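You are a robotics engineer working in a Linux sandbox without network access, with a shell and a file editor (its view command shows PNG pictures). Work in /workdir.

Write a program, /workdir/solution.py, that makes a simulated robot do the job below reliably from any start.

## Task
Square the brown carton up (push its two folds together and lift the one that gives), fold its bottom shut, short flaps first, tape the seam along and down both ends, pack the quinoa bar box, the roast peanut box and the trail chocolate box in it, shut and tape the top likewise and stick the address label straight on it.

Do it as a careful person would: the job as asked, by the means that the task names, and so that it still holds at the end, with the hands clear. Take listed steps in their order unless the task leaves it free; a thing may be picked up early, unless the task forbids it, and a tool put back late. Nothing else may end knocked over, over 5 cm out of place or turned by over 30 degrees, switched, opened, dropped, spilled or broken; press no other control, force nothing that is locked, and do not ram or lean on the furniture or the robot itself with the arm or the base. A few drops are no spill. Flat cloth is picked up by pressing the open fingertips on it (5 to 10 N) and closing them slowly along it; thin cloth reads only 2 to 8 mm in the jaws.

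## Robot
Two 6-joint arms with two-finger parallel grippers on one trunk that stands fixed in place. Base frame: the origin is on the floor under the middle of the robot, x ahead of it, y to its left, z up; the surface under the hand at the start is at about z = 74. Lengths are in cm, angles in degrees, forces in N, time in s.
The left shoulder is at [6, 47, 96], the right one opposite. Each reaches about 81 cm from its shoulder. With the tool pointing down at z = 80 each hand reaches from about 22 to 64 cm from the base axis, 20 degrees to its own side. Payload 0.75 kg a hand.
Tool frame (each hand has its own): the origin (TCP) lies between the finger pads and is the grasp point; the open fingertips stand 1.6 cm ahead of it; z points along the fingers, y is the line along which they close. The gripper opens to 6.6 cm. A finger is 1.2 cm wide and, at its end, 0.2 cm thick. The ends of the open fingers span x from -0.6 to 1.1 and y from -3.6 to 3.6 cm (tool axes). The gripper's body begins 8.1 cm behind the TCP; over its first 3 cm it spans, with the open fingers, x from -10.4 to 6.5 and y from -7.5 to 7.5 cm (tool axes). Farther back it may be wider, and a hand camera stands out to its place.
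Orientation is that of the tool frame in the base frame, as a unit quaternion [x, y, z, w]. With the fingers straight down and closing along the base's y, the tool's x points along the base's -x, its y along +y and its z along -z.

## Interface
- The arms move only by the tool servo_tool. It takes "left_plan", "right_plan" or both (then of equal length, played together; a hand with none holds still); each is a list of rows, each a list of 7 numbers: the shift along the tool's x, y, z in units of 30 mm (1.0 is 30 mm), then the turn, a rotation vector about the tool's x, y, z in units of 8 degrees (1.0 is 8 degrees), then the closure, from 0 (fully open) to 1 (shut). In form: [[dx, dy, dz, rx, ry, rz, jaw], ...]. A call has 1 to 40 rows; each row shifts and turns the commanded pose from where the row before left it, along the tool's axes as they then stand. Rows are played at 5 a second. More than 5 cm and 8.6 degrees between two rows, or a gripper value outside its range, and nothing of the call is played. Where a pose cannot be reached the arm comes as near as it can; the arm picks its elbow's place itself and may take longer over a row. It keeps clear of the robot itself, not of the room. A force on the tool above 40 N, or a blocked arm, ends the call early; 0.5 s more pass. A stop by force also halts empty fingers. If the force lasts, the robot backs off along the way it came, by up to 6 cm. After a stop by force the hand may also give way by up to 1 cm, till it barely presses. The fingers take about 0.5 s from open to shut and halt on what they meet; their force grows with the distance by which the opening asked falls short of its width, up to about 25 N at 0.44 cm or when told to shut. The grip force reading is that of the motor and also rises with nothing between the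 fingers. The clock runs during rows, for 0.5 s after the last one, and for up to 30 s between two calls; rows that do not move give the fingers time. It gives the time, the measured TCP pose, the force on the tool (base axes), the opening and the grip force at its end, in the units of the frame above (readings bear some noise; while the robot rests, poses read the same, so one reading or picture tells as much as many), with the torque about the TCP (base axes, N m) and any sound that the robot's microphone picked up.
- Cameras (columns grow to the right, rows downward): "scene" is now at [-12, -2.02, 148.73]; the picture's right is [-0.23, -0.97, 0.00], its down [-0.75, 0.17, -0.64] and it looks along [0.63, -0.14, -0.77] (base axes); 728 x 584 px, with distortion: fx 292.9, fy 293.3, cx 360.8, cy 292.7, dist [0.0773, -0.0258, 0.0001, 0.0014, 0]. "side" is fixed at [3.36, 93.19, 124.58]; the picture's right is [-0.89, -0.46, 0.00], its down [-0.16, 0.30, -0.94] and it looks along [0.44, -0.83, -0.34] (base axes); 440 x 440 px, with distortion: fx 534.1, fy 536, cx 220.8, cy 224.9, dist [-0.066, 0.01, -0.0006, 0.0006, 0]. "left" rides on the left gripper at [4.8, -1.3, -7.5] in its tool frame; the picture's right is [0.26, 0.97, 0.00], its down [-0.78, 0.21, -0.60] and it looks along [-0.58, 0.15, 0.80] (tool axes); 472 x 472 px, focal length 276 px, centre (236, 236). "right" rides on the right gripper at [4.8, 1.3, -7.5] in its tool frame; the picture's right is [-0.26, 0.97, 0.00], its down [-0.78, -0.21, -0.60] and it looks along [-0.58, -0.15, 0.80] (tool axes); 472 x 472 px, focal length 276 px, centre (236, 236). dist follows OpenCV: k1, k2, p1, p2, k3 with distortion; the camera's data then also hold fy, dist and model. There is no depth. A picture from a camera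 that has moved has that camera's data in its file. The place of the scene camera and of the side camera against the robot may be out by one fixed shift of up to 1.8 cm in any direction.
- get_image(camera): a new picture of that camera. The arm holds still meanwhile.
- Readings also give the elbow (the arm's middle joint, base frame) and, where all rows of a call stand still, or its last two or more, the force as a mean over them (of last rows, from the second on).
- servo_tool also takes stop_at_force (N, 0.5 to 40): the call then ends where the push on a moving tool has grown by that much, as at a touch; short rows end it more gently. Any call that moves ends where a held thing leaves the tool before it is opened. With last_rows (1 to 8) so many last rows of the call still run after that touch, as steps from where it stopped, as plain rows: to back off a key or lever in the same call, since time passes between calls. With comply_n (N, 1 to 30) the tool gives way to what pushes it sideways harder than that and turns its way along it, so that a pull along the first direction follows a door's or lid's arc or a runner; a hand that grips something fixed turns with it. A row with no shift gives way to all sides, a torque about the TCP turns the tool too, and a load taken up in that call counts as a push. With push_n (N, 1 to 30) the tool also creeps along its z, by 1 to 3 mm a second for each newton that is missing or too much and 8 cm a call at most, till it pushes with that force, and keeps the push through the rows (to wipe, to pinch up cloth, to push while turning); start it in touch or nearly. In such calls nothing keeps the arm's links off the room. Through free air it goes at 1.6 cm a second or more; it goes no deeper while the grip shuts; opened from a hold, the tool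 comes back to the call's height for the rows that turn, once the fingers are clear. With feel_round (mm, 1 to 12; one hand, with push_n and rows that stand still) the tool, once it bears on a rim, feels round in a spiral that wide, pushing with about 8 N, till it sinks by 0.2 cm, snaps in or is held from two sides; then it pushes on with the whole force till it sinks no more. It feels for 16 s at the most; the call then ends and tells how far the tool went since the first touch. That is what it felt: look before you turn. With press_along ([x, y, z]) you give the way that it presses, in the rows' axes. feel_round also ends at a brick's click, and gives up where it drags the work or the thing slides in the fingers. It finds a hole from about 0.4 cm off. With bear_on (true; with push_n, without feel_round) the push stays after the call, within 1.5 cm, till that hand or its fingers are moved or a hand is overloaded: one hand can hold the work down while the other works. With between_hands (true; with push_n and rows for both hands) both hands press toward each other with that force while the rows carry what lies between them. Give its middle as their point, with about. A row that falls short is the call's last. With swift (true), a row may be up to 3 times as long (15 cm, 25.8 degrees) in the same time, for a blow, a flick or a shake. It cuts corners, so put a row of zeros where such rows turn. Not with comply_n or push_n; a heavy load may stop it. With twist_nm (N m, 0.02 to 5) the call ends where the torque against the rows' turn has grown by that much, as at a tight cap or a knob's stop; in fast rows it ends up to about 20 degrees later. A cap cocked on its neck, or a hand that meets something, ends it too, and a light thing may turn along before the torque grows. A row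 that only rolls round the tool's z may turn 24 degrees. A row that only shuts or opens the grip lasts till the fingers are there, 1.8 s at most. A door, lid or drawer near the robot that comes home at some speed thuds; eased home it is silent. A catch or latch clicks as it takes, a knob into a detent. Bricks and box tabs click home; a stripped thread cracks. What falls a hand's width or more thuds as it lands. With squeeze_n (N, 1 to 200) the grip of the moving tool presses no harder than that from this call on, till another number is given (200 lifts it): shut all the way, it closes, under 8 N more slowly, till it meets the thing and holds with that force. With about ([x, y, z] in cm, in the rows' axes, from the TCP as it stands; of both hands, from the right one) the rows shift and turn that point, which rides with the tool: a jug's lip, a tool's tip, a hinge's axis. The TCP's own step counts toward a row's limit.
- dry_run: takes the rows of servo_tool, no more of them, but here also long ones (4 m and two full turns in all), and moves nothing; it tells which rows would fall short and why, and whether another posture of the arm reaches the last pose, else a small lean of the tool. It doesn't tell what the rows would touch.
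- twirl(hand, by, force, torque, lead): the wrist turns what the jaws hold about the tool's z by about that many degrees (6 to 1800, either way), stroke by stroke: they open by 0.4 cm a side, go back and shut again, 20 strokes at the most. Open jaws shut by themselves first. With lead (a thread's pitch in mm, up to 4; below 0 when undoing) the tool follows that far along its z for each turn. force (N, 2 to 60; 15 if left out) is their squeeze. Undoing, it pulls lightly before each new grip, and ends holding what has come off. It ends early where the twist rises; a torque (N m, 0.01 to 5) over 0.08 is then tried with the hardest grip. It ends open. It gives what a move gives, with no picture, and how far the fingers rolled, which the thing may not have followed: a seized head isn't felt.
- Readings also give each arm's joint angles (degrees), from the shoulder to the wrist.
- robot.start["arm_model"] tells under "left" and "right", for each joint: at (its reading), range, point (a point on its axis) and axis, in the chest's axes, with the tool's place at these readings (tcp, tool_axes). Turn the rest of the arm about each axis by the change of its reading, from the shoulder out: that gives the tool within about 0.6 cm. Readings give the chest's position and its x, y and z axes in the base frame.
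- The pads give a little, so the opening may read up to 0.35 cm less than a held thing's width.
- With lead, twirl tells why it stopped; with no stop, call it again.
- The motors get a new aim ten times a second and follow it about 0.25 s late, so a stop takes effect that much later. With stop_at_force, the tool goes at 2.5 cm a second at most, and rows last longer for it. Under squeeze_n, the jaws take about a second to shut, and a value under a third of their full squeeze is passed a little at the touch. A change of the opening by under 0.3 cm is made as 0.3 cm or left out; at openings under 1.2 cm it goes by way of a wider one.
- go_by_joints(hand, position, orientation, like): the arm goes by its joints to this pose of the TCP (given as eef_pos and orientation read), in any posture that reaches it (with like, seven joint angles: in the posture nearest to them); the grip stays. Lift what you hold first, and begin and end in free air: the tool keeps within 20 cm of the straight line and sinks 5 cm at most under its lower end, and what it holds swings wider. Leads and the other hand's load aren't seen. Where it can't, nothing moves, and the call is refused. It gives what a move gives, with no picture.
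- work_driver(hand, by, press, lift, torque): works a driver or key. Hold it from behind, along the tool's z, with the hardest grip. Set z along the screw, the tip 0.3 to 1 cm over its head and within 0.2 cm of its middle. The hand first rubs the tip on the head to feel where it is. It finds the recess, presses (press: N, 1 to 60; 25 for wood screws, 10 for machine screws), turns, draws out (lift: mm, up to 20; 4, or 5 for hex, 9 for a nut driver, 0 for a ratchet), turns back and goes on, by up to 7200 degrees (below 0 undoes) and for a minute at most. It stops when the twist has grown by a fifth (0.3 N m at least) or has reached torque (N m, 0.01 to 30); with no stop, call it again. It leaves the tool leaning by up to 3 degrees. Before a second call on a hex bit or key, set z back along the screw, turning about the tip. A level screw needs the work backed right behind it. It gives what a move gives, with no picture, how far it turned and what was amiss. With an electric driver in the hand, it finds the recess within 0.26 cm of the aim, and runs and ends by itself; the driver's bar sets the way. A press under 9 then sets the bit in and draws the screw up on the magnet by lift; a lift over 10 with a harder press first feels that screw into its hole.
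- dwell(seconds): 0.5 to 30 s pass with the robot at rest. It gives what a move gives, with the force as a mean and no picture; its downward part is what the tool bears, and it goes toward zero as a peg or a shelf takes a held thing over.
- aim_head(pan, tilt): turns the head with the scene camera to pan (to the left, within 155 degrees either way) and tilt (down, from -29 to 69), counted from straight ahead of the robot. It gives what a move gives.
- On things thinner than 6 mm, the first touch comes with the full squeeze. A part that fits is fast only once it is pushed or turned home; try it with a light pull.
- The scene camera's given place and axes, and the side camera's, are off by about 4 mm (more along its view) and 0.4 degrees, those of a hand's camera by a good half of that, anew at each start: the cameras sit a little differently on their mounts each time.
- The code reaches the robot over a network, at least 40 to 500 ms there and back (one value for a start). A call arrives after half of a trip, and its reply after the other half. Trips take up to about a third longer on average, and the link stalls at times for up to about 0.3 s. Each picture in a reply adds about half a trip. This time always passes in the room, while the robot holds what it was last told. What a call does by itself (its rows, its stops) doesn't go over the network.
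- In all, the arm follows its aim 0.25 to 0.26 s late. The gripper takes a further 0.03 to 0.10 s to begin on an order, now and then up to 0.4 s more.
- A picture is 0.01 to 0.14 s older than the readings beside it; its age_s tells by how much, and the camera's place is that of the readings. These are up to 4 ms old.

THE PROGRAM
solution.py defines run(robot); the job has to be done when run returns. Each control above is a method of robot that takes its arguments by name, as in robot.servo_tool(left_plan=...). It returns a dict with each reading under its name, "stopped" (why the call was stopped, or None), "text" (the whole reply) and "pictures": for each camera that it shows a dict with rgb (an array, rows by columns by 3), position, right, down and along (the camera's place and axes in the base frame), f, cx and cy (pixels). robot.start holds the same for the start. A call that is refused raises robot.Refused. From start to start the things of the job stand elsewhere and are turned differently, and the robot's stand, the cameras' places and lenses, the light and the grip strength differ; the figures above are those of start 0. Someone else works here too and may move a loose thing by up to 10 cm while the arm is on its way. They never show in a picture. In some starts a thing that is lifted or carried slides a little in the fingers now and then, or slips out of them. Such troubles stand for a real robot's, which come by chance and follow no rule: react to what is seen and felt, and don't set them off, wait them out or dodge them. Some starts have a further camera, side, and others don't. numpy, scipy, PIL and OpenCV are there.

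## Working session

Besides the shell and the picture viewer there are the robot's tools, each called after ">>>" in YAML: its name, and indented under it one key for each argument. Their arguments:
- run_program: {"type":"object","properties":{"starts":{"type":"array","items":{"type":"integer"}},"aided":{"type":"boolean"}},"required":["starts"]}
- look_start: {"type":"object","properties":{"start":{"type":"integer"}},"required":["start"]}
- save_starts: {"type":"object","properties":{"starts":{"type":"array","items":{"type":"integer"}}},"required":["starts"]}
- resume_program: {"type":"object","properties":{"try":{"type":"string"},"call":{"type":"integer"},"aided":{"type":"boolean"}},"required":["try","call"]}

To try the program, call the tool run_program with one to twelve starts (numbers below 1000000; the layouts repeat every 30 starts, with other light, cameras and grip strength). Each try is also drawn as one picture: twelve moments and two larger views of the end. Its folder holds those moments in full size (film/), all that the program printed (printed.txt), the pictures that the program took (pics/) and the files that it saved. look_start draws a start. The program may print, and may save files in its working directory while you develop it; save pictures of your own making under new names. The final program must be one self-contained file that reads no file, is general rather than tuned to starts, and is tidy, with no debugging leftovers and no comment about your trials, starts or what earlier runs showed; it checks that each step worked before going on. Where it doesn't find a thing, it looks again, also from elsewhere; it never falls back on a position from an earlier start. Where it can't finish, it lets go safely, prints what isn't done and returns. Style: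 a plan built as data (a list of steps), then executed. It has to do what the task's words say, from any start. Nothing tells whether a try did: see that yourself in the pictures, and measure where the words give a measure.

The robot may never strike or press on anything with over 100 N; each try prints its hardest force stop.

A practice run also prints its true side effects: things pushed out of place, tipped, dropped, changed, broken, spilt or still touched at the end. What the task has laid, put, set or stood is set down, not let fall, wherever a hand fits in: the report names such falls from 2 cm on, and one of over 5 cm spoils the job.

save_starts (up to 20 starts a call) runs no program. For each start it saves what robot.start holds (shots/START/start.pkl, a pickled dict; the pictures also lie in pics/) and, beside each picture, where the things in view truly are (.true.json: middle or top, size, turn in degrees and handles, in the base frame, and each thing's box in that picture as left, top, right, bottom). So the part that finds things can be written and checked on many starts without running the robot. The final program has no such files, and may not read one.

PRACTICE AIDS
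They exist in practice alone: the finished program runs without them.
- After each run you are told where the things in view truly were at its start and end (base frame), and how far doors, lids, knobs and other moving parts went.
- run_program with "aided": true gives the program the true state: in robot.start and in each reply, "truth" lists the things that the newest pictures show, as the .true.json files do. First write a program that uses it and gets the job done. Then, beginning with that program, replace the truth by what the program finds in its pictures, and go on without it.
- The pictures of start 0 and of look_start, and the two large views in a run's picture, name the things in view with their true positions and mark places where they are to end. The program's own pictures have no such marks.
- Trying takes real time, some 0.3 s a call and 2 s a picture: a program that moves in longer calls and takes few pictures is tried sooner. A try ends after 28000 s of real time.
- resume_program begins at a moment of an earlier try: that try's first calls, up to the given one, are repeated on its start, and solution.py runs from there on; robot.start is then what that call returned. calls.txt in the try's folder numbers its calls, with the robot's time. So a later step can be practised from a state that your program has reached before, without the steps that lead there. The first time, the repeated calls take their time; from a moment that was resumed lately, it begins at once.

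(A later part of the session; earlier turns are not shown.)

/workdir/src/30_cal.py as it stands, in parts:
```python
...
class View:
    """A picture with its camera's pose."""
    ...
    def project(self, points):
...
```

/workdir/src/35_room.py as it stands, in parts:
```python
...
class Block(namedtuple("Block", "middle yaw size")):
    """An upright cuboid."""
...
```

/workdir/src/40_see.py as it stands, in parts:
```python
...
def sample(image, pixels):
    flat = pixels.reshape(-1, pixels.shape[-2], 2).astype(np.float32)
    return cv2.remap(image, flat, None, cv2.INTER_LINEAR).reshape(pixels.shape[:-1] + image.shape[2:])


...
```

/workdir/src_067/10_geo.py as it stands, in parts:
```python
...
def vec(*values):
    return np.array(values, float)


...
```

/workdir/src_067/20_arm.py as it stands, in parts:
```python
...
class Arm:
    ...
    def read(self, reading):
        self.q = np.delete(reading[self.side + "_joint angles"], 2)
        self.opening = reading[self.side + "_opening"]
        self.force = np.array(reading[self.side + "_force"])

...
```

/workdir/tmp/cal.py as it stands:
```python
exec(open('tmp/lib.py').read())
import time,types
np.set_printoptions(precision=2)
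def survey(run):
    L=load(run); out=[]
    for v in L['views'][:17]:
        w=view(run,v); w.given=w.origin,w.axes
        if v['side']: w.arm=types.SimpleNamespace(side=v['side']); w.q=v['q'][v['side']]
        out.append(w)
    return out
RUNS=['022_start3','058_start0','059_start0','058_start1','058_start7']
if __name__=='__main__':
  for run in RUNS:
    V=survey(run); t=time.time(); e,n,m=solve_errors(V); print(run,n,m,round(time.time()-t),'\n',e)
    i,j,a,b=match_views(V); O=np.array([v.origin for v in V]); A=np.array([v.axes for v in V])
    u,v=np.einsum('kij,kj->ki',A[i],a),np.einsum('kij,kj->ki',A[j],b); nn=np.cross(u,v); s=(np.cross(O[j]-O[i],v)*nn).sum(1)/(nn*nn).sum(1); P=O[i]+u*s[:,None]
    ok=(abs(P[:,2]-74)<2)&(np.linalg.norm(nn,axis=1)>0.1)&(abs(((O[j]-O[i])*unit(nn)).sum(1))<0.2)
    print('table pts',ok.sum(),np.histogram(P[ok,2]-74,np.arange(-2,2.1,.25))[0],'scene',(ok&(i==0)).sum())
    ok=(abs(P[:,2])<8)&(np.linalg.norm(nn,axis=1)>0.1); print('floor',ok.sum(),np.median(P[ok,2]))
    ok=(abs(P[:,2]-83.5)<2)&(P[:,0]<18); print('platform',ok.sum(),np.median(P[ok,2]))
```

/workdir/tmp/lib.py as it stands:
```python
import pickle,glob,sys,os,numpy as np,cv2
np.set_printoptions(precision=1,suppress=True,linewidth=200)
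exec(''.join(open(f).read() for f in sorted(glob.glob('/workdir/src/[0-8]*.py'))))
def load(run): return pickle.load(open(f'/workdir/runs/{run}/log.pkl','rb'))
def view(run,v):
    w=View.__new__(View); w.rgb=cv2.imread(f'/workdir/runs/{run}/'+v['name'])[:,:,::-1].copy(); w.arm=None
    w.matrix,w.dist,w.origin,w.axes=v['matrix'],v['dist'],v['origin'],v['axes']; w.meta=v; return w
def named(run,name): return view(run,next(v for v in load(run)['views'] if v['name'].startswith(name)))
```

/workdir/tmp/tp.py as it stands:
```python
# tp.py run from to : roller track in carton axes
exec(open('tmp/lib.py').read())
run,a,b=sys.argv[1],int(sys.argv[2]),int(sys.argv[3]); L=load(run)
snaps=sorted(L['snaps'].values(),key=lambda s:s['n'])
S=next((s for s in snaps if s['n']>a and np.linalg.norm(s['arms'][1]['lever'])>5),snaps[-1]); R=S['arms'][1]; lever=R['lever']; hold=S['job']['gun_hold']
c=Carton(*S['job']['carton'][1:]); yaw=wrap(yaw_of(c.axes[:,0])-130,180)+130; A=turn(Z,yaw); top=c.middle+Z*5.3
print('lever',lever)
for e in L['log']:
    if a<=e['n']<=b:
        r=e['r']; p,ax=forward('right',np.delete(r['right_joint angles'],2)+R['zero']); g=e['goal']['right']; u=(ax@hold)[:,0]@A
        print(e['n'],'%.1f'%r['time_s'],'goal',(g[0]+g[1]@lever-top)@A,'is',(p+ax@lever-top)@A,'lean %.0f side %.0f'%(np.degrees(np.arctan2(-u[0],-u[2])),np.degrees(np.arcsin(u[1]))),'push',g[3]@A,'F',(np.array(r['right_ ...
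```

```bash
cd /workdir && ls shots runs | head -120 && cat tmp/data.py tmp/tc.py tmp/tile.py tmp/cal2.py && ls shots/0/pics && python3 tmp/tile.py tmp/t.png 3 0.9 $(for i in 0 1 2 3 4 5; do echo shots/$i/pics/000_scene.png; done)
```

```text
runs:
003_start3
004_start3
004_start4
005_start3
006_start3
007_start3
008_start3
009_start3
010_start3
011_start3
012_start3
013_start3
014_start3
015_start3
016_start3
017_start3
018_start3
019_start3
020_start3
021_start0
021_start1
021_start3
022_start3
023_start3
024_start3
025_start3
026_start3
027_start3
028_start3
029_start3
030_start3
031_start3
032_start3
033_start3
034_start3
035_start3
036_start3
037_start3
038_start3
039_start3
040_start3
041_start3
042_start3
043_start3
044_start3
045_start3
046_start3
047_start3
048_start3
049_start3
050_start3
051_start3
052_start3
053_start3
054_start3
055_start3
056_start3
057_start3
058_start0
058_start1
058_start7
059_start0
060_start0
061_start0
062_start0
063_start0
064_start0
065_start0
066_start0
067_start0

shots:
0
1
10
11
2
3
4
5
6
7
8
9
# labelled scene pictures of the carton with the hands withdrawn
exec(open('tmp/lib.py').read())
out=[]
for run in sorted(os.listdir('runs')):
    try: L=load(run); L['views']
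    except Exception: continue
    S=sorted(L.get('snaps',{}).values(),key=lambda s:s['n']); T=dict(S[0]['T']) if S and S[0]['n']<=int(L['views'][0]['name'][:3]) else {}
    for v,nx in zip(L['views'],L['views'][1:]+L['views'][-1:]):
        if 'truth' not in v or 'q' not in v or 'world' not in v: continue
        T.update(v['truth']); F=v['truth']
        if v['side'] or not os.path.exists(f"runs/{run}/{v['name']}"): continue
        if forward('left',v['q']['left'])[0][1]<38 or forward('right',v['q']['right'])[0][1]>-56 or not v['world']['head'].any(): continue
        sn=[x for x in S if 0<=int(v['name'][:3])-x['n']<=1]
        if sn: T.update(sn[0]['T']); T.update(F)
        wall=next((D[k]['now'] if k!='back wall' else 180-D[k]['now'] for D in (F,T) for k in ('left wall','right wall','back wall') if k in D),None)
        if wall is None: continue
        flaps=[T.get(f'{s} {e} flap',{}).get('now',0) for e in ('bottom','top') for s in ('front','back','right','left')]
        fresh=[f'{s} {e} flap' in F for e in ('bottom','top') for s in ('front','back','right','left')]
        c=F.get('brown carton')
        if c and c['centre'][2]<75:
            Lx=heading(c['yaw']); k=(tuple(c['centre']+Z*(7.5*sin(wall)+0.175)+Lx*7.5*cos(wall)),np.column_stack([Lx,Z,np.cross(Lx,Z)]),wall,np.zeros(8))
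        elif v['name'][3:]=='s.png' and 'carton' in nx['world'] and ('carton' not in v['world'] or (v['world']['carton'][1]!=nx['world']['carton'][1]).any()):
            _,m,A=nx['world']['carton'][:3]
            if A[2,2]>-0.7: flaps[4:]=[0]*4
            if A[2,2]<0.7 and abs(A[2,1])<0.7: flaps[:4]=[90]*4
            k=(tuple(m),A,wall,np.array(flaps))
        else: continue
        if out and out[-1][0][4:]==run[4:] and np.linalg.norm(vec(*k[0])-out[-1][2][0])<0.2 and abs(k[2]-out[-1][2][2])<3 and np.nanmax(abs(k[3]-out[-1][2][3]))<8: continue
        out.append((run,{a:b for a,b in v.items() if a!='world'},k,fresh))
pickle.dump(out,open('tmp/cartons.pkl','wb'))
for i,(run,v,k,f) in enumerate(out): print(i,run,v['name'],vec(*k[0]),k[1][2].round(),k[2],k[3])
exec(open('tmp/lib.py').read())
import time
D=pickle.load(open('tmp/cartons.pkl','rb')); rng=np.random.default_rng(0); ims=[]
pick=[int(a) for a in sys.argv[1:]]
for i,(run,v,k,fresh) in enumerate(D):
    if pick and i not in pick: continue
    w=view(run,v); t=Carton(vec(*k[0]),*k[1:]); t0=time.process_time()
    g=t._replace(middle=t.middle+heading(rng.uniform(0,360))*rng.uniform(0,9),axes=turn(Z,rng.uniform(-12,12))@t.axes,flaps=np.clip(t.flaps,-45,90).round(-1),wall=90 if t.wall>70 else t.wall)
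    gs=[g._replace(wall=a) for a in (2,14,24,40,60,78,90)] if abs(t.axes[2,1])>0.7 else [g]
    f,q=fit_carton(w,gs,12,range(-20,21,4))
    print(i,run[:3],v['name'][:-4],'d',f.middle-t.middle,'yaw %.1f wall %.1f q %.2f'%(turn_of(f.axes@t.axes.T)[2],f.wall-t.wall,q),(f.flaps-t.flaps)[np.array(fresh)&np.repeat([t.axes[2,2]>.7,t.axes[2,2]<-.7],4)].round().astype(int),'%.1fs'%(time.process_time()-t0))
    if pick:
        c=w.project(f.middle).astype(int); im=cv2.resize(w.rgb[c[1]-80:c[1]+80,c[0]-90:c[0]+90,::-1],None,fx=3,fy=3,interpolation=cv2.INTER_CUBIC)
        for p in w.project(visible_edges(w,f.panels())[0]): cv2.circle(im,tuple(((p-c+[90,80])*3+1).round().astype(int).tolist()),1,(255,0,0),-1)
        ims.append(im)
if pick:
    ims+=[0*ims[0]]*(-len(ims)%3); cv2.imwrite('tmp/t.png',np.vstack([np.hstack(ims[k:k+3]) for k in range(0,len(ims),3)]))
import cv2,sys,numpy as np,os
# usage: tile.py out cols scale file[:rot][@x0,y0,x1,y1] ...
out,cols,sc=sys.argv[1],int(sys.argv[2]),float(sys.argv[3]); ims=[]
for a in sys.argv[4:]:
    crop=None; rot=0
    if '@' in a: a,c=a.split('@'); crop=[int(x) for x in c.split(',')]
    if ':' in a: a,r=a.split(':'); rot=int(r)
    im=cv2.imread(a)
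    if im is None: print('missing',a); continue
    if crop: im=im[crop[1]:crop[3],crop[0]:crop[2]]
    im=np.ascontiguousarray(np.rot90(im,rot//90))
    im=cv2.resize(im,None,fx=sc,fy=sc,interpolation=cv2.INTER_CUBIC if sc>1 else cv2.INTER_AREA)
    cv2.putText(im,os.path.basename(a)[:-4],(3,14),0,0.5,(0,0,0),3); cv2.putText(im,os.path.basename(a)[:-4],(3,14),0,0.5,(0,255,255),1)
    ims.append(im)
H=max(i.shape[0] for i in ims); W=max(i.shape[1] for i in ims)
rows=(len(ims)+cols-1)//cols; g=np.zeros((H*rows,W*cols,3),np.uint8)
for k,im in enumerate(ims): g[k//cols*H:k//cols*H+im.shape[0],k%cols*W:k%cols*W+im.shape[1]]=im
cv2.imwrite(out,g); print(g.shape)
exec(open('tmp/cal.py').read().split("if __name__")[0])
def box_panels(b):
    c=b.corners(); return np.array([c[4:]]+[c[[k,(k+1)%4,(k+1)%4+4,k+4]] for k in range(4)])
def truth_panels(V):
    T={}
    for v in V: T.update(v.meta['truth'])
    c=T['brown carton']; Lx=heading(c['yaw']); k=Carton(c['centre']+Z*(7.5*sin(2)+0.175)+Lx*7.5*cos(2),np.column_stack([Lx,Z,np.cross(Lx,Z)]),2)
    B=[box_panels(Block(vec(*T[n]['centre']),T[n]['yaw'],vec(*T[n]['size']))) for n in BOXES]; l=T['address label']
    return k.resting(k.middle).panels(),np.vstack(B+[box_panels(Block(vec(*l['centre']),l['yaw'],vec(*l['size'])))[:1]])
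def report(V):
    P=truth_panels(V); out=''
    for v in V:
        if not hasattr(v,'f'): f=edge_field(v.rgb); v.f=[blur(f,s)-blur(f,4*s+2) for s in (4,2,0.9)]
    for side in ('left','right',None):
        W=[v for v in V if (v.arm and v.arm.side)==side]
        for Q in ([np.vstack(P)] if side else P):
            E=[visible_edges(v,Q) for v in W]; x=np.zeros(3)
            for k in range(0 if side else 1,3): x=climb(lambda x:sum((sample(v.f[k],v.project(p+x))*h).sum() for v,(p,h) in zip(W,E) if len(p)),x,vec(.2,.2,.2*bool(side)),3)[1]
            out+=f' {(side or "s")[0]}{x}'
    return out
def solve(views,M,flex=0,back=0):
    first,second,a,b=M
    joints,mount=[0.6,0.6,0.6,2.0,2.0,2.0],[0.2,0.2,0.35,0.2,0.2,0.2]
    ex=[flex+1e-9]*4+[back+1e-9]*6
    spread=np.array([mount+joints+ex,mount+joints+ex,[1.2,1.2,1.2,0.4,0.4,0.4]+[1e-6]*16])
    for k,v in enumerate(views):
        if v.arm: v.sag=sag(v.q); v.dir=np.sign(v.q-views[k-2].q) if k>2 else np.sign(v.q-inverse(v.arm.side,MIRROR[v.arm.side]@vec(30,-44 if k==1 else -62,104),DOWN))
    def misses(x):
        errors=x.reshape(3,-1)*spread
        for view in views:
            row=errors[2 if view.arm is None else int(view.arm.side=="right")]
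            view.correct(row[:6],view.arm and row[6:12]+np.r_[0,errors[0,12:16],0]*view.sag+errors[0,16:]*view.dir)
        origins,axes=np.array([v.origin for v in views]),np.array([v.axes for v in views])
        base=unit(origins[second]-origins[first])
        u,v=np.einsum("kij,kj->ki",axes[first],a),np.einsum("kij,kj->ki",axes[second],b)
        nu,nv=np.cross(base,u),np.cross(base,v)
        return 280*(nu*v).sum(1)/np.sqrt((nu*nu).sum(1)+(nv*nv).sum(1)+1e-4)
    x=np.zeros(spread.size)
    for scale in (20,6,2,0.8,0.5):
        weight=0.6/(1+(misses(x)/scale)**2)
        x=least_squares(lambda y:np.r_[misses(y)*weight,y],x,max_nfev=3).x
    return x.reshape(3,-1)*spread,np.median(abs(misses(x)))
def matches(run,V):
    f=f'tmp/m_{run}.pkl'
    if not os.path.exists(f): pickle.dump(match_views(V),open(f,'wb'))
    return pickle.load(open(f,'rb'))
if __name__=='__main__':
  for run in sys.argv[1:]:
    V=survey(run); M=matches(run,V)
    for flex,back in ((0,0),(0.5,0)):
        e,m=solve(V,M,flex,back); print(run,flex,back,'med %.3f'%m,report(V),e[0,12:16] if flex else '',e[0,16:] if back else '')
000_left.json
000_left.png
000_left.true.json
000_right.json
000_right.png
000_right.true.json
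000_scene.json
000_scene.png
000_scene.true.json
000_side.json
000_side.png
000_side.true.json
(1052, 1965, 3)
```

View /workdir/tmp/t.png

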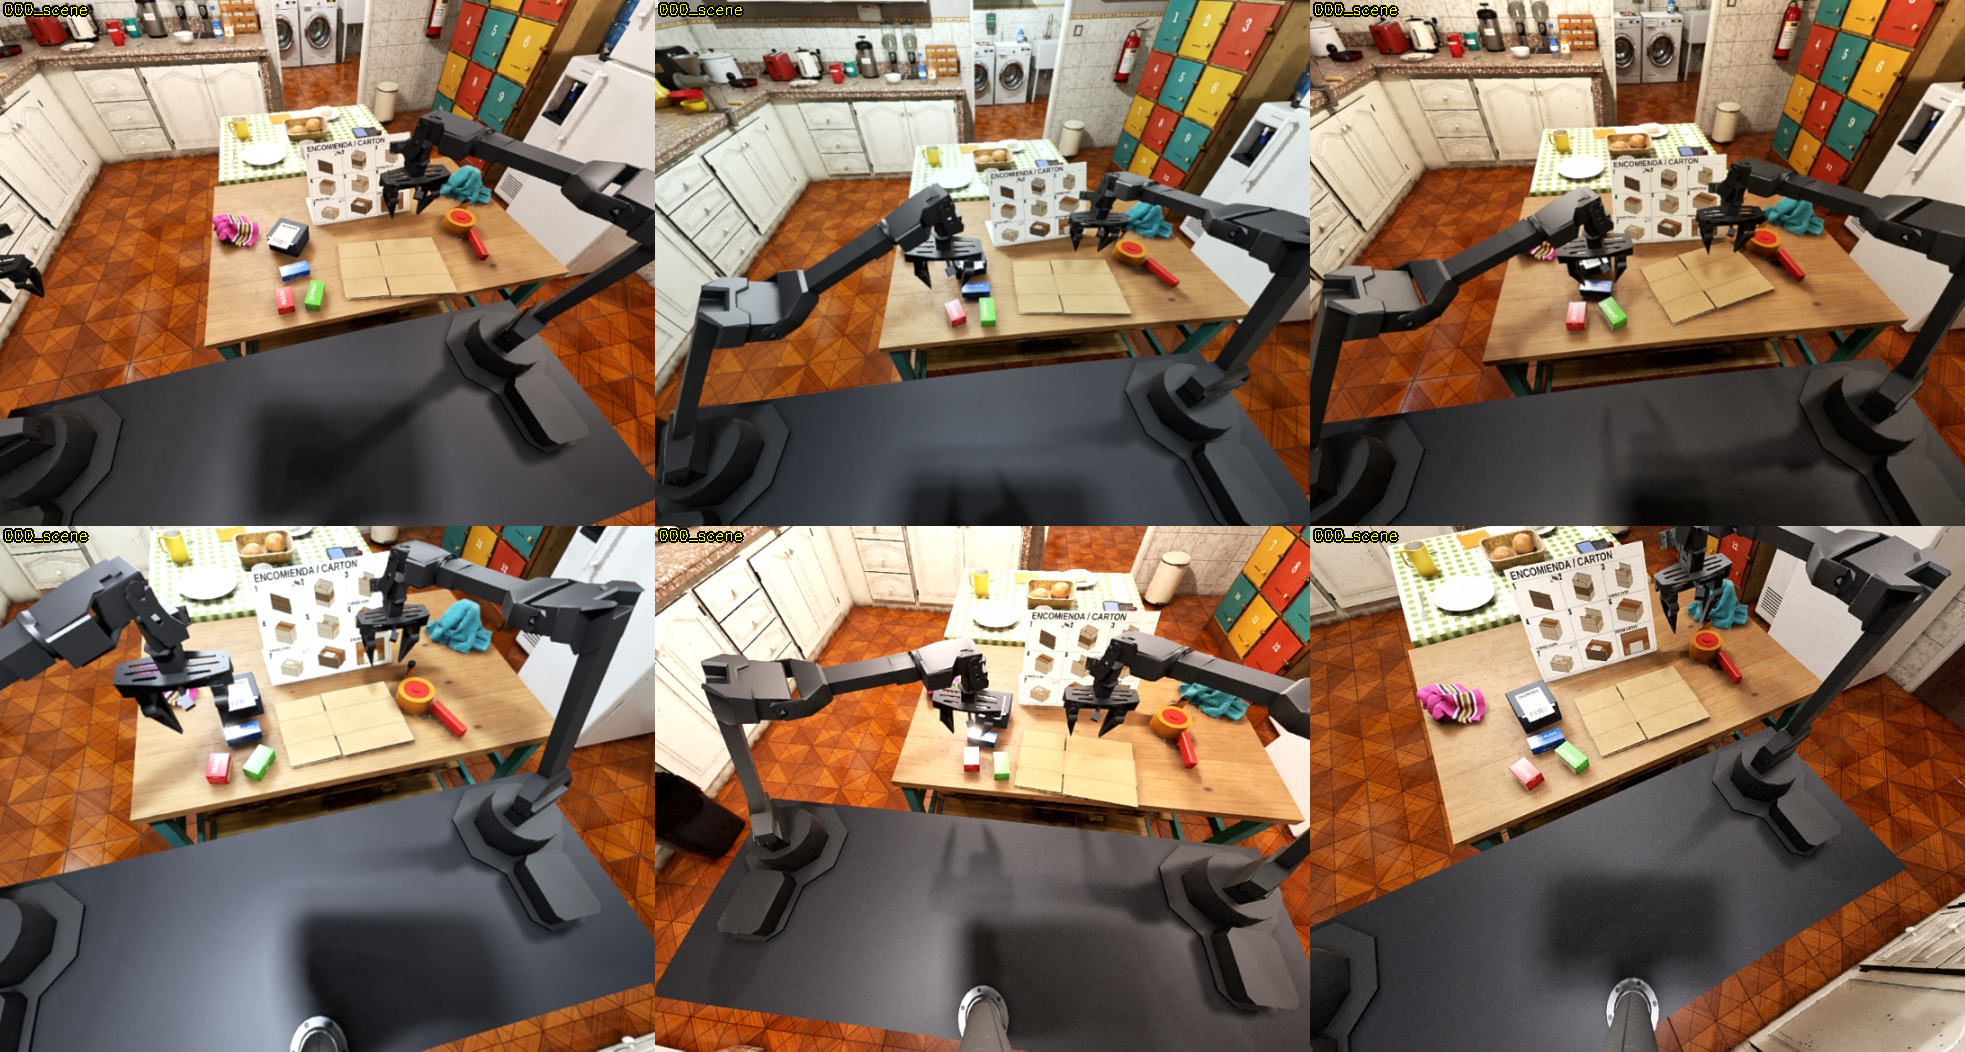

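>>> save_starts:
  starts: [30,31,32,33,34,35,36,37,38,39,40,41,60,61,62,63,64,65,66,67]

```text
shots/30: start.pkl, pics/000_scene.true.json, pics/000_right.true.json, pics/000_left.true.json, pics/000_side.true.json
shots/31: start.pkl, pics/000_scene.true.json, pics/000_right.true.json, pics/000_left.true.json, pics/000_side.true.json
shots/32: start.pkl, pics/000_scene.true.json, pics/000_right.true.json, pics/000_left.true.json, pics/000_side.true.json
shots/33: start.pkl, pics/000_scene.true.json, pics/000_right.true.json, pics/000_left.true.json, pics/000_side.true.json
shots/34: start.pkl, pics/000_scene.true.json, pics/000_right.true.json, pics/000_left.true.json, pics/000_side.true.json
shots/35: start.pkl, pics/000_scene.true.json, pics/000_right.true.json, pics/000_left.true.json, pics/000_side.true.json
shots/36: start.pkl, pics/000_scene.true.json, pics/000_right.true.json, pics/000_left.true.json, pics/000_side.true.json
shots/37: start.pkl, pics/000_scene.true.json, pics/000_right.true.json, pics/000_left.true.json, pics/000_side.true.json
shots/38: start.pkl, pics/000_scene.true.json, pics/000_right.true.json, pics/000_left.true.json, pics/000_side.true.json
shots/39: start.pkl, pics/000_scene.true.json, pics/000_right.true.json, pics/000_left.true.json, pics/000_side.true.json
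shots/40: start.pkl, pics/000_scene.true.json, pics/000_right.true.json, pics/000_left.true.json, pics/000_side.true.json
shots/41: start.pkl, pics/000_scene.true.json, pics/000_right.true.json, pics/000_left.true.json, pics/000_side.true.json
shots/60: start.pkl, pics/000_scene.true.json, pics/000_right.true.json, pics/000_left.true.json, pics/000_side.true.json
shots/61: start.pkl, pics/000_scene.true.json, pics/000_right.true.json, pics/000_left.true.json, pics/000_side.true.json
shots/62: start.pkl, pics/000_scene.true.json, pics/000_right.true.json, pics/000_left.true.json, pics/000_side.true.json
shots/63: start.pkl, pics/000_scene.true.json, pics/000_right.true.json, pics/000_left.true.json, pics/000_side.true.json
shots/64: start.pkl, pics/000_scene.true.json, pics/000_right.true.json, pics/000_left.true.json, pics/000_side.true.json
shots/65: start.pkl, pics/000_scene.true.json, pics/000_right.true.json, pics/000_left.true.json, pics/000_side.true.json
shots/66: start.pkl, pics/000_scene.true.json, pics/000_right.true.json, pics/000_left.true.json, pics/000_side.true.json
shots/67: start.pkl, pics/000_scene.true.json, pics/000_right.true.json, pics/000_left.true.json, pics/000_side.true.json
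```

```bash
cd /workdir && cat tmp/cal.py | head -20; python3 -c "
import json
for t in json.load(open('shots/0/pics/000_scene.true.json'))['things']:
    if 'flap' not in t['name'] and 'wall' not in t['name']: print({k:v for k,v in t.items() if k not in ('box',)})
" | cut -c1-220
```

```text
exec(open('tmp/lib.py').read())
import time,types
np.set_printoptions(precision=2)
def survey(run):
    L=load(run); out=[]
    for v in L['views'][:17]:
        w=view(run,v); w.given=w.origin,w.axes
        if v['side']: w.arm=types.SimpleNamespace(side=v['side']); w.q=v['q'][v['side']]
        out.append(w)
    return out
RUNS=['022_start3','058_start0','059_start0','058_start1','058_start7']
if __name__=='__main__':
  for run in RUNS:
    V=survey(run); t=time.time(); e,n,m=solve_errors(V); print(run,n,m,round(time.time()-t),'\n',e)
    i,j,a,b=match_views(V); O=np.array([v.origin for v in V]); A=np.array([v.axes for v in V])
    u,v=np.einsum('kij,kj->ki',A[i],a),np.einsum('kij,kj->ki',A[j],b); nn=np.cross(u,v); s=(np.cross(O[j]-O[i],v)*nn).sum(1)/(nn*nn).sum(1); P=O[i]+u*s[:,None]
    ok=(abs(P[:,2]-74)<2)&(np.linalg.norm(nn,axis=1)>0.1)&(abs(((O[j]-O[i])*unit(nn)).sum(1))<0.2)
    print('table pts',ok.sum(),np.histogram(P[ok,2]-74,np.arange(-2,2.1,.25))[0],'scene',(ok&(i==0)).sum())
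    ok=(abs(P[:,2])<8)&(np.linalg.norm(nn,axis=1)>0.1); print('floor',ok.sum(),np.median(P[ok,2]))
    ok=(abs(P[:,2]-83.5)<2)&(P[:,0]<18); print('platform',ok.sum(),np.median(P[ok,2]))
{'name': 'brown carton', 'centre': [43.7, -30.6, 74.2], 'size': [22.0, 10.1, 0.4], 'yaw': -99.0, 'tilt': 0, 'foot_top_z': [74.0, 74.3]}
{'name': 'quinoa bar box', 'centre': [35.8, -8.7, 75.9], 'size': [9.0, 4.8, 3.8], 'yaw': -24.0, 'tilt': 0, 'foot_top_z': [74.0, 77.8]}
{'name': 'brown carton inside', 'top': [39.3, -29.9, 81.8], 'size': [20.8, 13.8], 'yaw': -99.0}
{'name': 'roast peanut box', 'centre': [36.1, 1.1, 76.0], 'size': [7.5, 5.2, 4.0], 'yaw': 1.0, 'tilt': 0, 'foot_top_z': [74.0, 78.0]}
{'name': 'trail chocolate box', 'centre': [47.6, -3.7, 75.5], 'size': [10.0, 4.5, 3.0], 'yaw': -84.0, 'tilt': 0, 'foot_top_z': [74.0, 77.0]}
{'name': 'address label', 'centre': [59.8, -2.3, 81.5], 'size': [7.6, 11.4, 0.0], 'yaw': -124.0, 'tilt': 0, 'foot_top_z': [81.4, 81.6]}
```

```bash
cd /workdir && cat >> tmp/lib.py <<'E'
import json
STARTS=sorted(int(s) for s in os.listdir('/workdir/shots'))
def shot(s,cam='scene'):
    r=pickle.load(open(f'/workdir/shots/{s}/start.pkl','rb')); T={t['name']:t for f in glob.glob(f'/workdir/shots/{s}/pics/*.true.json') for t in json.load(open(f))['things']}
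    return View(r['pictures'][cam]),T
def blk(t): return Block(vec(*t['centre']),t['yaw'],vec(*t['size']))
def sheet(ims,cols,out='/workdir/tmp/t.png'):
    ims=list(ims); ims+=[0*ims[0]]*(-len(ims)%cols); cv2.imwrite(out,np.vstack([np.hstack(ims[k:k+cols]) for k in range(0,len(ims),cols)])[:,:,::-1])
def crop(w,p,hw,hh,s,pts=(),text=''):
    c=w.project(p).round(); M=np.array([[s,0,-(c[0]-hw)*s],[0,s,-(c[1]-hh)*s]],float); im=cv2.warpAffine(w.rgb,M,(int(2*hw*s),int(2*hh*s)),flags=cv2.INTER_CUBIC)
    for q in (w.project(pts) if len(pts) else ()): cv2.circle(im,tuple((M@np.r_[q,1]).round().astype(int).tolist()),1,(0,255,255),-1)
    cv2.putText(im,str(text),(2,12),0,0.45,(0,0,0),3); cv2.putText(im,str(text),(2,12),0,0.45,(255,255,0),1); return im
E
cat > tmp/x.py <<'E'
exec(open('tmp/lib.py').read())
ims=[]
for s in STARTS:
    w,T=shot(s); g=np.stack(np.meshgrid(np.arange(85,20,-0.4),np.arange(42,-85,-0.4),[74.],indexing='ij'),-1)[:,:,0]
    im=sample(w.rgb,w.project(g)).copy(); cv2.putText(im,'%d f%d'%(s,w.matrix[0,0]),(2,12),0,0.45,(255,255,0),1); ims.append(im)
sheet(ims,5)
E
python3 tmp/x.py
```

```text
(no output)
```

View /workdir/tmp/t.png

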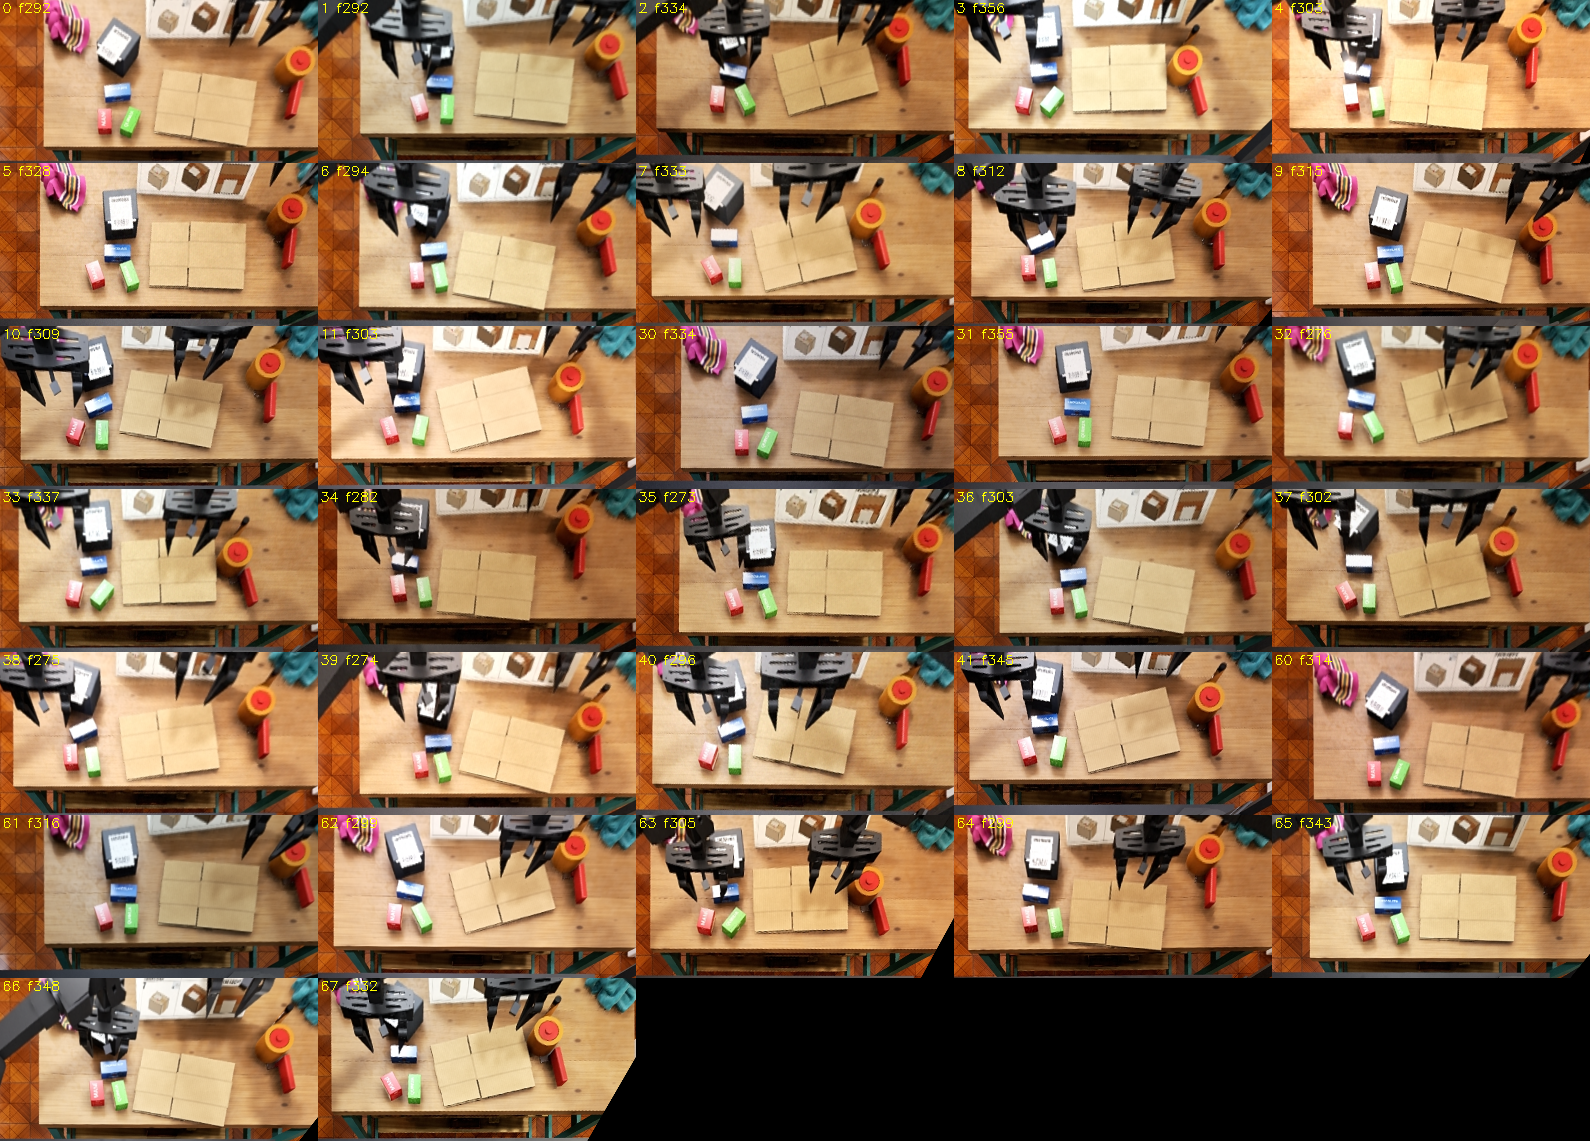

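```bash
cd /workdir && cat tmp/rl.py; cat > tmp/x.py <<'E'
exec(open('tmp/lib.py').read())
ims=[]
for run,a,b in (('064_start0',242,290),('055_start3',490,535)):
  for v in load(run)['views']:
    if v['side'] is None and v['step'].startswith('tape'):
        w=view(run,v); g=v['truth'].get('red tape gun')
        if g: ims.append(crop(w,vec(*g['centre'])-6*Z,55,60,3,text=v['name']))
print(len(ims)); sheet(ims[:20],5)
E
python3 tmp/x.py
```

```text
# true roller place in the true carton's axes at each picture
exec(open('tmp/lib.py').read())
np.set_printoptions(precision=2)
for run in sys.argv[1:]:
    L=load(run); print(run); last=0
    for v in L['views']:
        g=v['truth'].get('red tape gun'); c=v['truth'].get('brown carton'); n=int(v['name'][:3])
        if not g or not c or not 2<v['gap']['right']<3: continue
        p,ax=forward('right',v['q']['right']); m=vec(*g['centre']); d=m-g['handles'][0]
        w=unit(np.cross(d,-ax[:,1])); u=turn(w,-np.degrees(np.arctan2(1.75,9.4)))@unit(d); r=m+14.15*u-5.05*np.cross(w,u)
        yaw=wrap(c['yaw']-130,180)+130; A=turn(Z,yaw); ins=v['truth'].get('inside'); mid=at_height(ins['top'],c['centre'][2]+5.3) if ins else None
        if mid is None: continue
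        print(v['name'],(r-mid)@A,' '.join(e['r'].get('heard') or '' for e in L['log'] if last<e['n']<n).strip()); last=n
11
```

View /workdir/tmp/t.png

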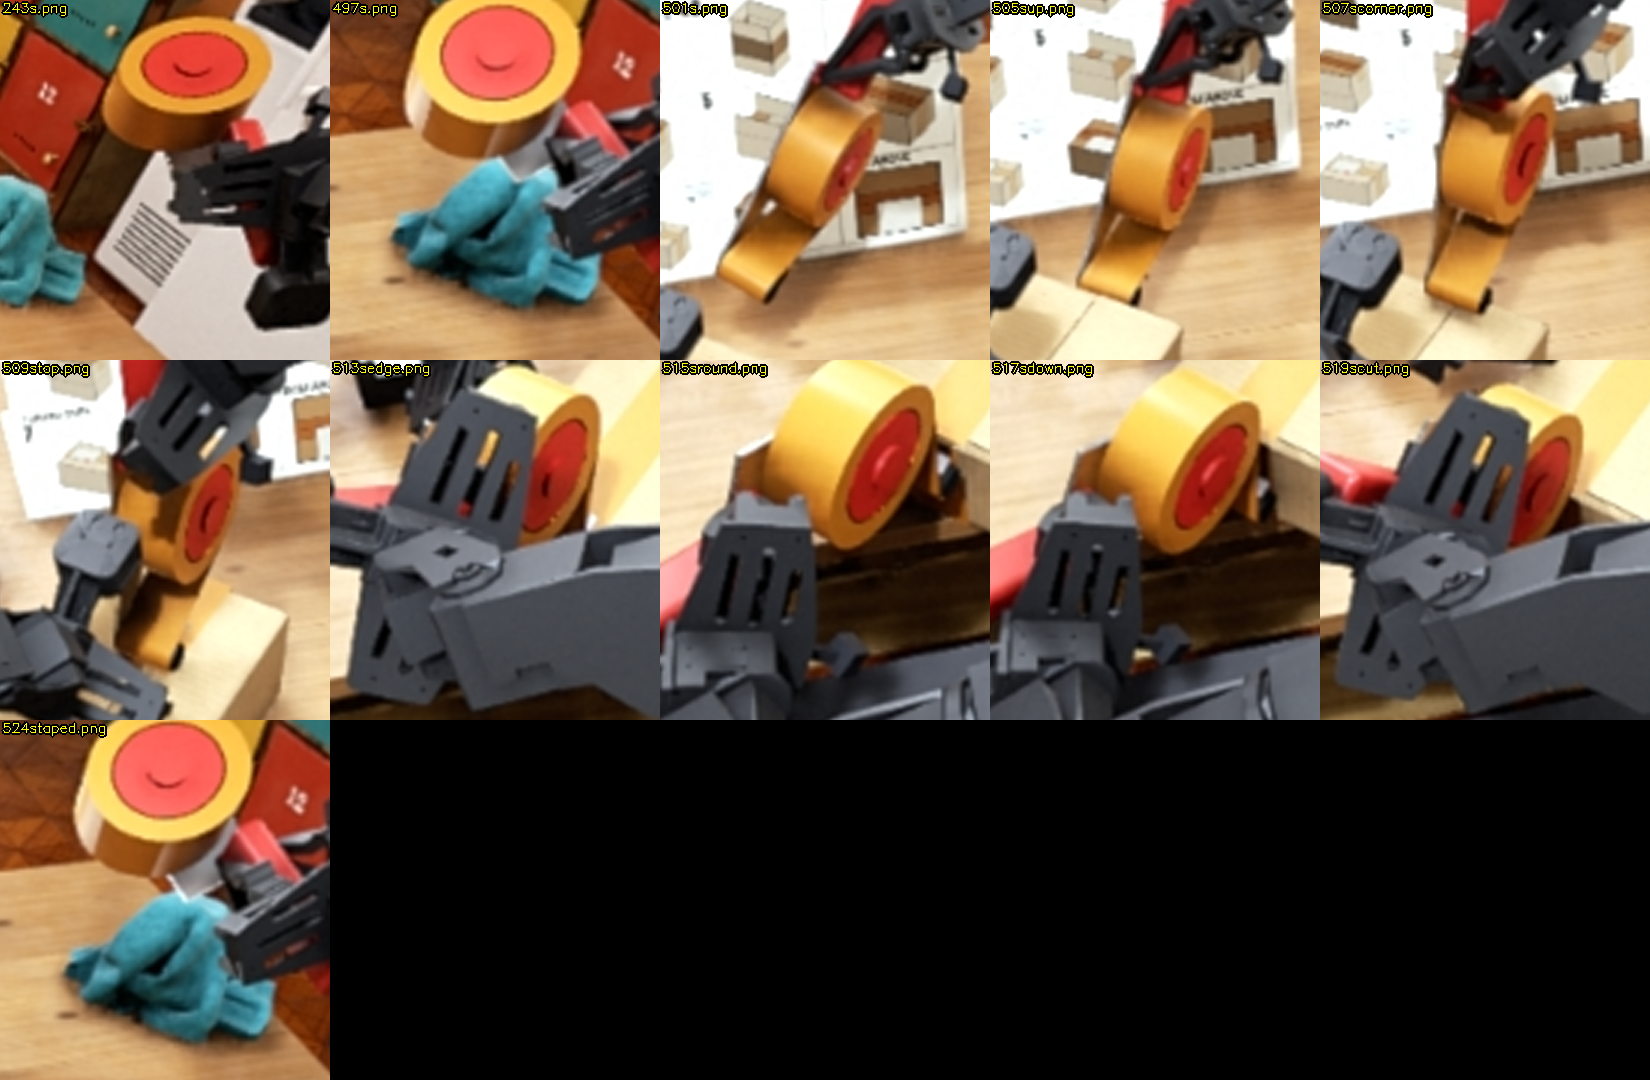

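```bash
cd /workdir && python3 tmp/tp.py 055_start3 500 522 | cut -c1-200; python3 tmp/rl.py 055_start3 066_start0; cat > tmp/x.py <<'E'
exec(open('tmp/lib.py').read())
ims=[]
for run in ('055_start3','064_start0'):
  for v in load(run)['views']:
    if 'high' in v['name'] or 'ready' in v['name']:
        w=view(run,v); ims.append(w.rgb)
sheet(ims,4)
E
python3 tmp/x.py
```

```text
lever [13.   3.3 13.1]
500 1084.4 goal [-15.1  -3.3   3.1] is [-15.   -3.8   4.1] lean -25 side -11 push [0. 0. 0.] F [ 5.  4. -5.] 2.19 
502 1086.3 goal [-14.5  -0.   -4. ] is [-14.6   0.1  -3.9] lean -25 side 0 push [0. 0. 0.] F [ 5.  5. -5.] 2.19 
503 1088.1 goal [-12.5   0.   -4. ] is [-12.6   0.3  -5. ] lean -25 side 1 push [ 5. -0. -0.] F [-10.  -5.  -5.] 2.2 rip
504 1092.6 goal [-12.5   0.   -0.6] is [-12.9  -0.   -1. ] lean -25 side -0 push [0. 0. 0.] F [-4. -4. -6.] 2.21 snap, rip, snap, rip
506 1099.1 goal [-10.6  -0.    1.2] is [-10.6  -0.2   1. ] lean -1 side -0 push [  0.   0. -12.] F [-2. -4. 14.] 2.19 rip
508 1104.0 goal [-3.  -0.   1.2] is [-2.  -0.2  1.1] lean 7 side -0 push [  3.  -0. -12.] F [-2. -3.  6.] 2.19 rip, rip, rip
510 1111.3 goal [-3.  -0.   1.2] is [-1.9 -0.2  1.1] lean 6 side -0 push [  3.  -0. -12.] F [-1. -4.  6.] 2.19 
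511 1119.9 goal [ 8.3 -0.   1.1] is [8.5 0.2 0.6] lean 34 side 1 push [  2.1   0.  -12. ] F [-4.  4.  4.] 2.26 rip, rip, rip, rip, rip
512 1122.7 goal [10.9 -0.   1.2] is [10.9  0.2  0.5] lean 42 side 1 push [  1.   0. -11.] F [-3.  4.  2.] 2.26 rip
514 1128.2 goal [12.5 -0.  -1. ] is [13.  -0.2 -1.1] lean 60 side 0 push [0. 0. 0.] F [ 3. -3. -5.] 2.19 
516 1132.1 goal [12.5 -0.  -3.6] is [10.8 -0.2 -4.3] lean 61 side 2 push [-14.   0.  -0.] F [11. -3. -6.] 2.35 rip, rip, snap, rip
518 1137.4 goal [13.   0.  -3.6] is [13.4  0.  -3.6] lean 39 side 0 push [0. 0. 0.] F [-4.  4. -4.] 2.35 snap
520 1142.7 goal [0.  0.  9.2] is [ 0. -0.  9.] lean 9 side 0 push [0. 0. 0.] F [-0. -0. -7.] 2.34 
521 1145.4 goal [0.  0.  9.2] is [ 0.2 -0.   9. ] lean 9 side 0 push [0. 0. 0.] F [ 0. -0. -7.] 2.32 
522 1151.4 goal [0.  0.  9.2] is [ 0.2 -0.   9. ] lean 9 side 0 push [0. 0. 0.] F [ 0. -1. -6.] 2.31 
055_start3
066_start0
243s.png [-68.94  29.44  22.36] 
247s.png [-14.14  -3.05   3.41] 
251sup.png [-13.68   0.59  -2.29] rip
256sover.png [-9.55  0.78  1.27] 
258scorner.png [-9.5   0.79  1.09] snap, rip
261stop.png [-2.93  1.31  1.06] rip, rip rip, rip
267sedge.png [12.88  1.97 -0.33] snap
273sround.png [13.06  1.32 -1.11] 
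275sdown.png [13.66  5.15 -6.24] 
277scut.png [16.35  4.23 -4.76] 
283staped.png [-68.99  28.83  24.03] 
500s.png [-71.63   9.88  28.75] 
505s.png [-13.88  -3.83   3.64] 
509sup.png [-12.54   0.21  -1.25] 
514sover.png [-9.41  0.61  1.84] 
516scorner.png [-9.44  0.8   1.12] 
519stop.png [-2.72  1.03  1.17] 
525sedge.png [13.1   4.14  0.4 ] 
531sround.png [13.86  3.3  -0.67] 
533sdown.png [12.7   3.48 -4.61] 
535scut.png [16.26  4.17 -4.65] 
540staped.png [-71.69  -2.23  29.84] 
```

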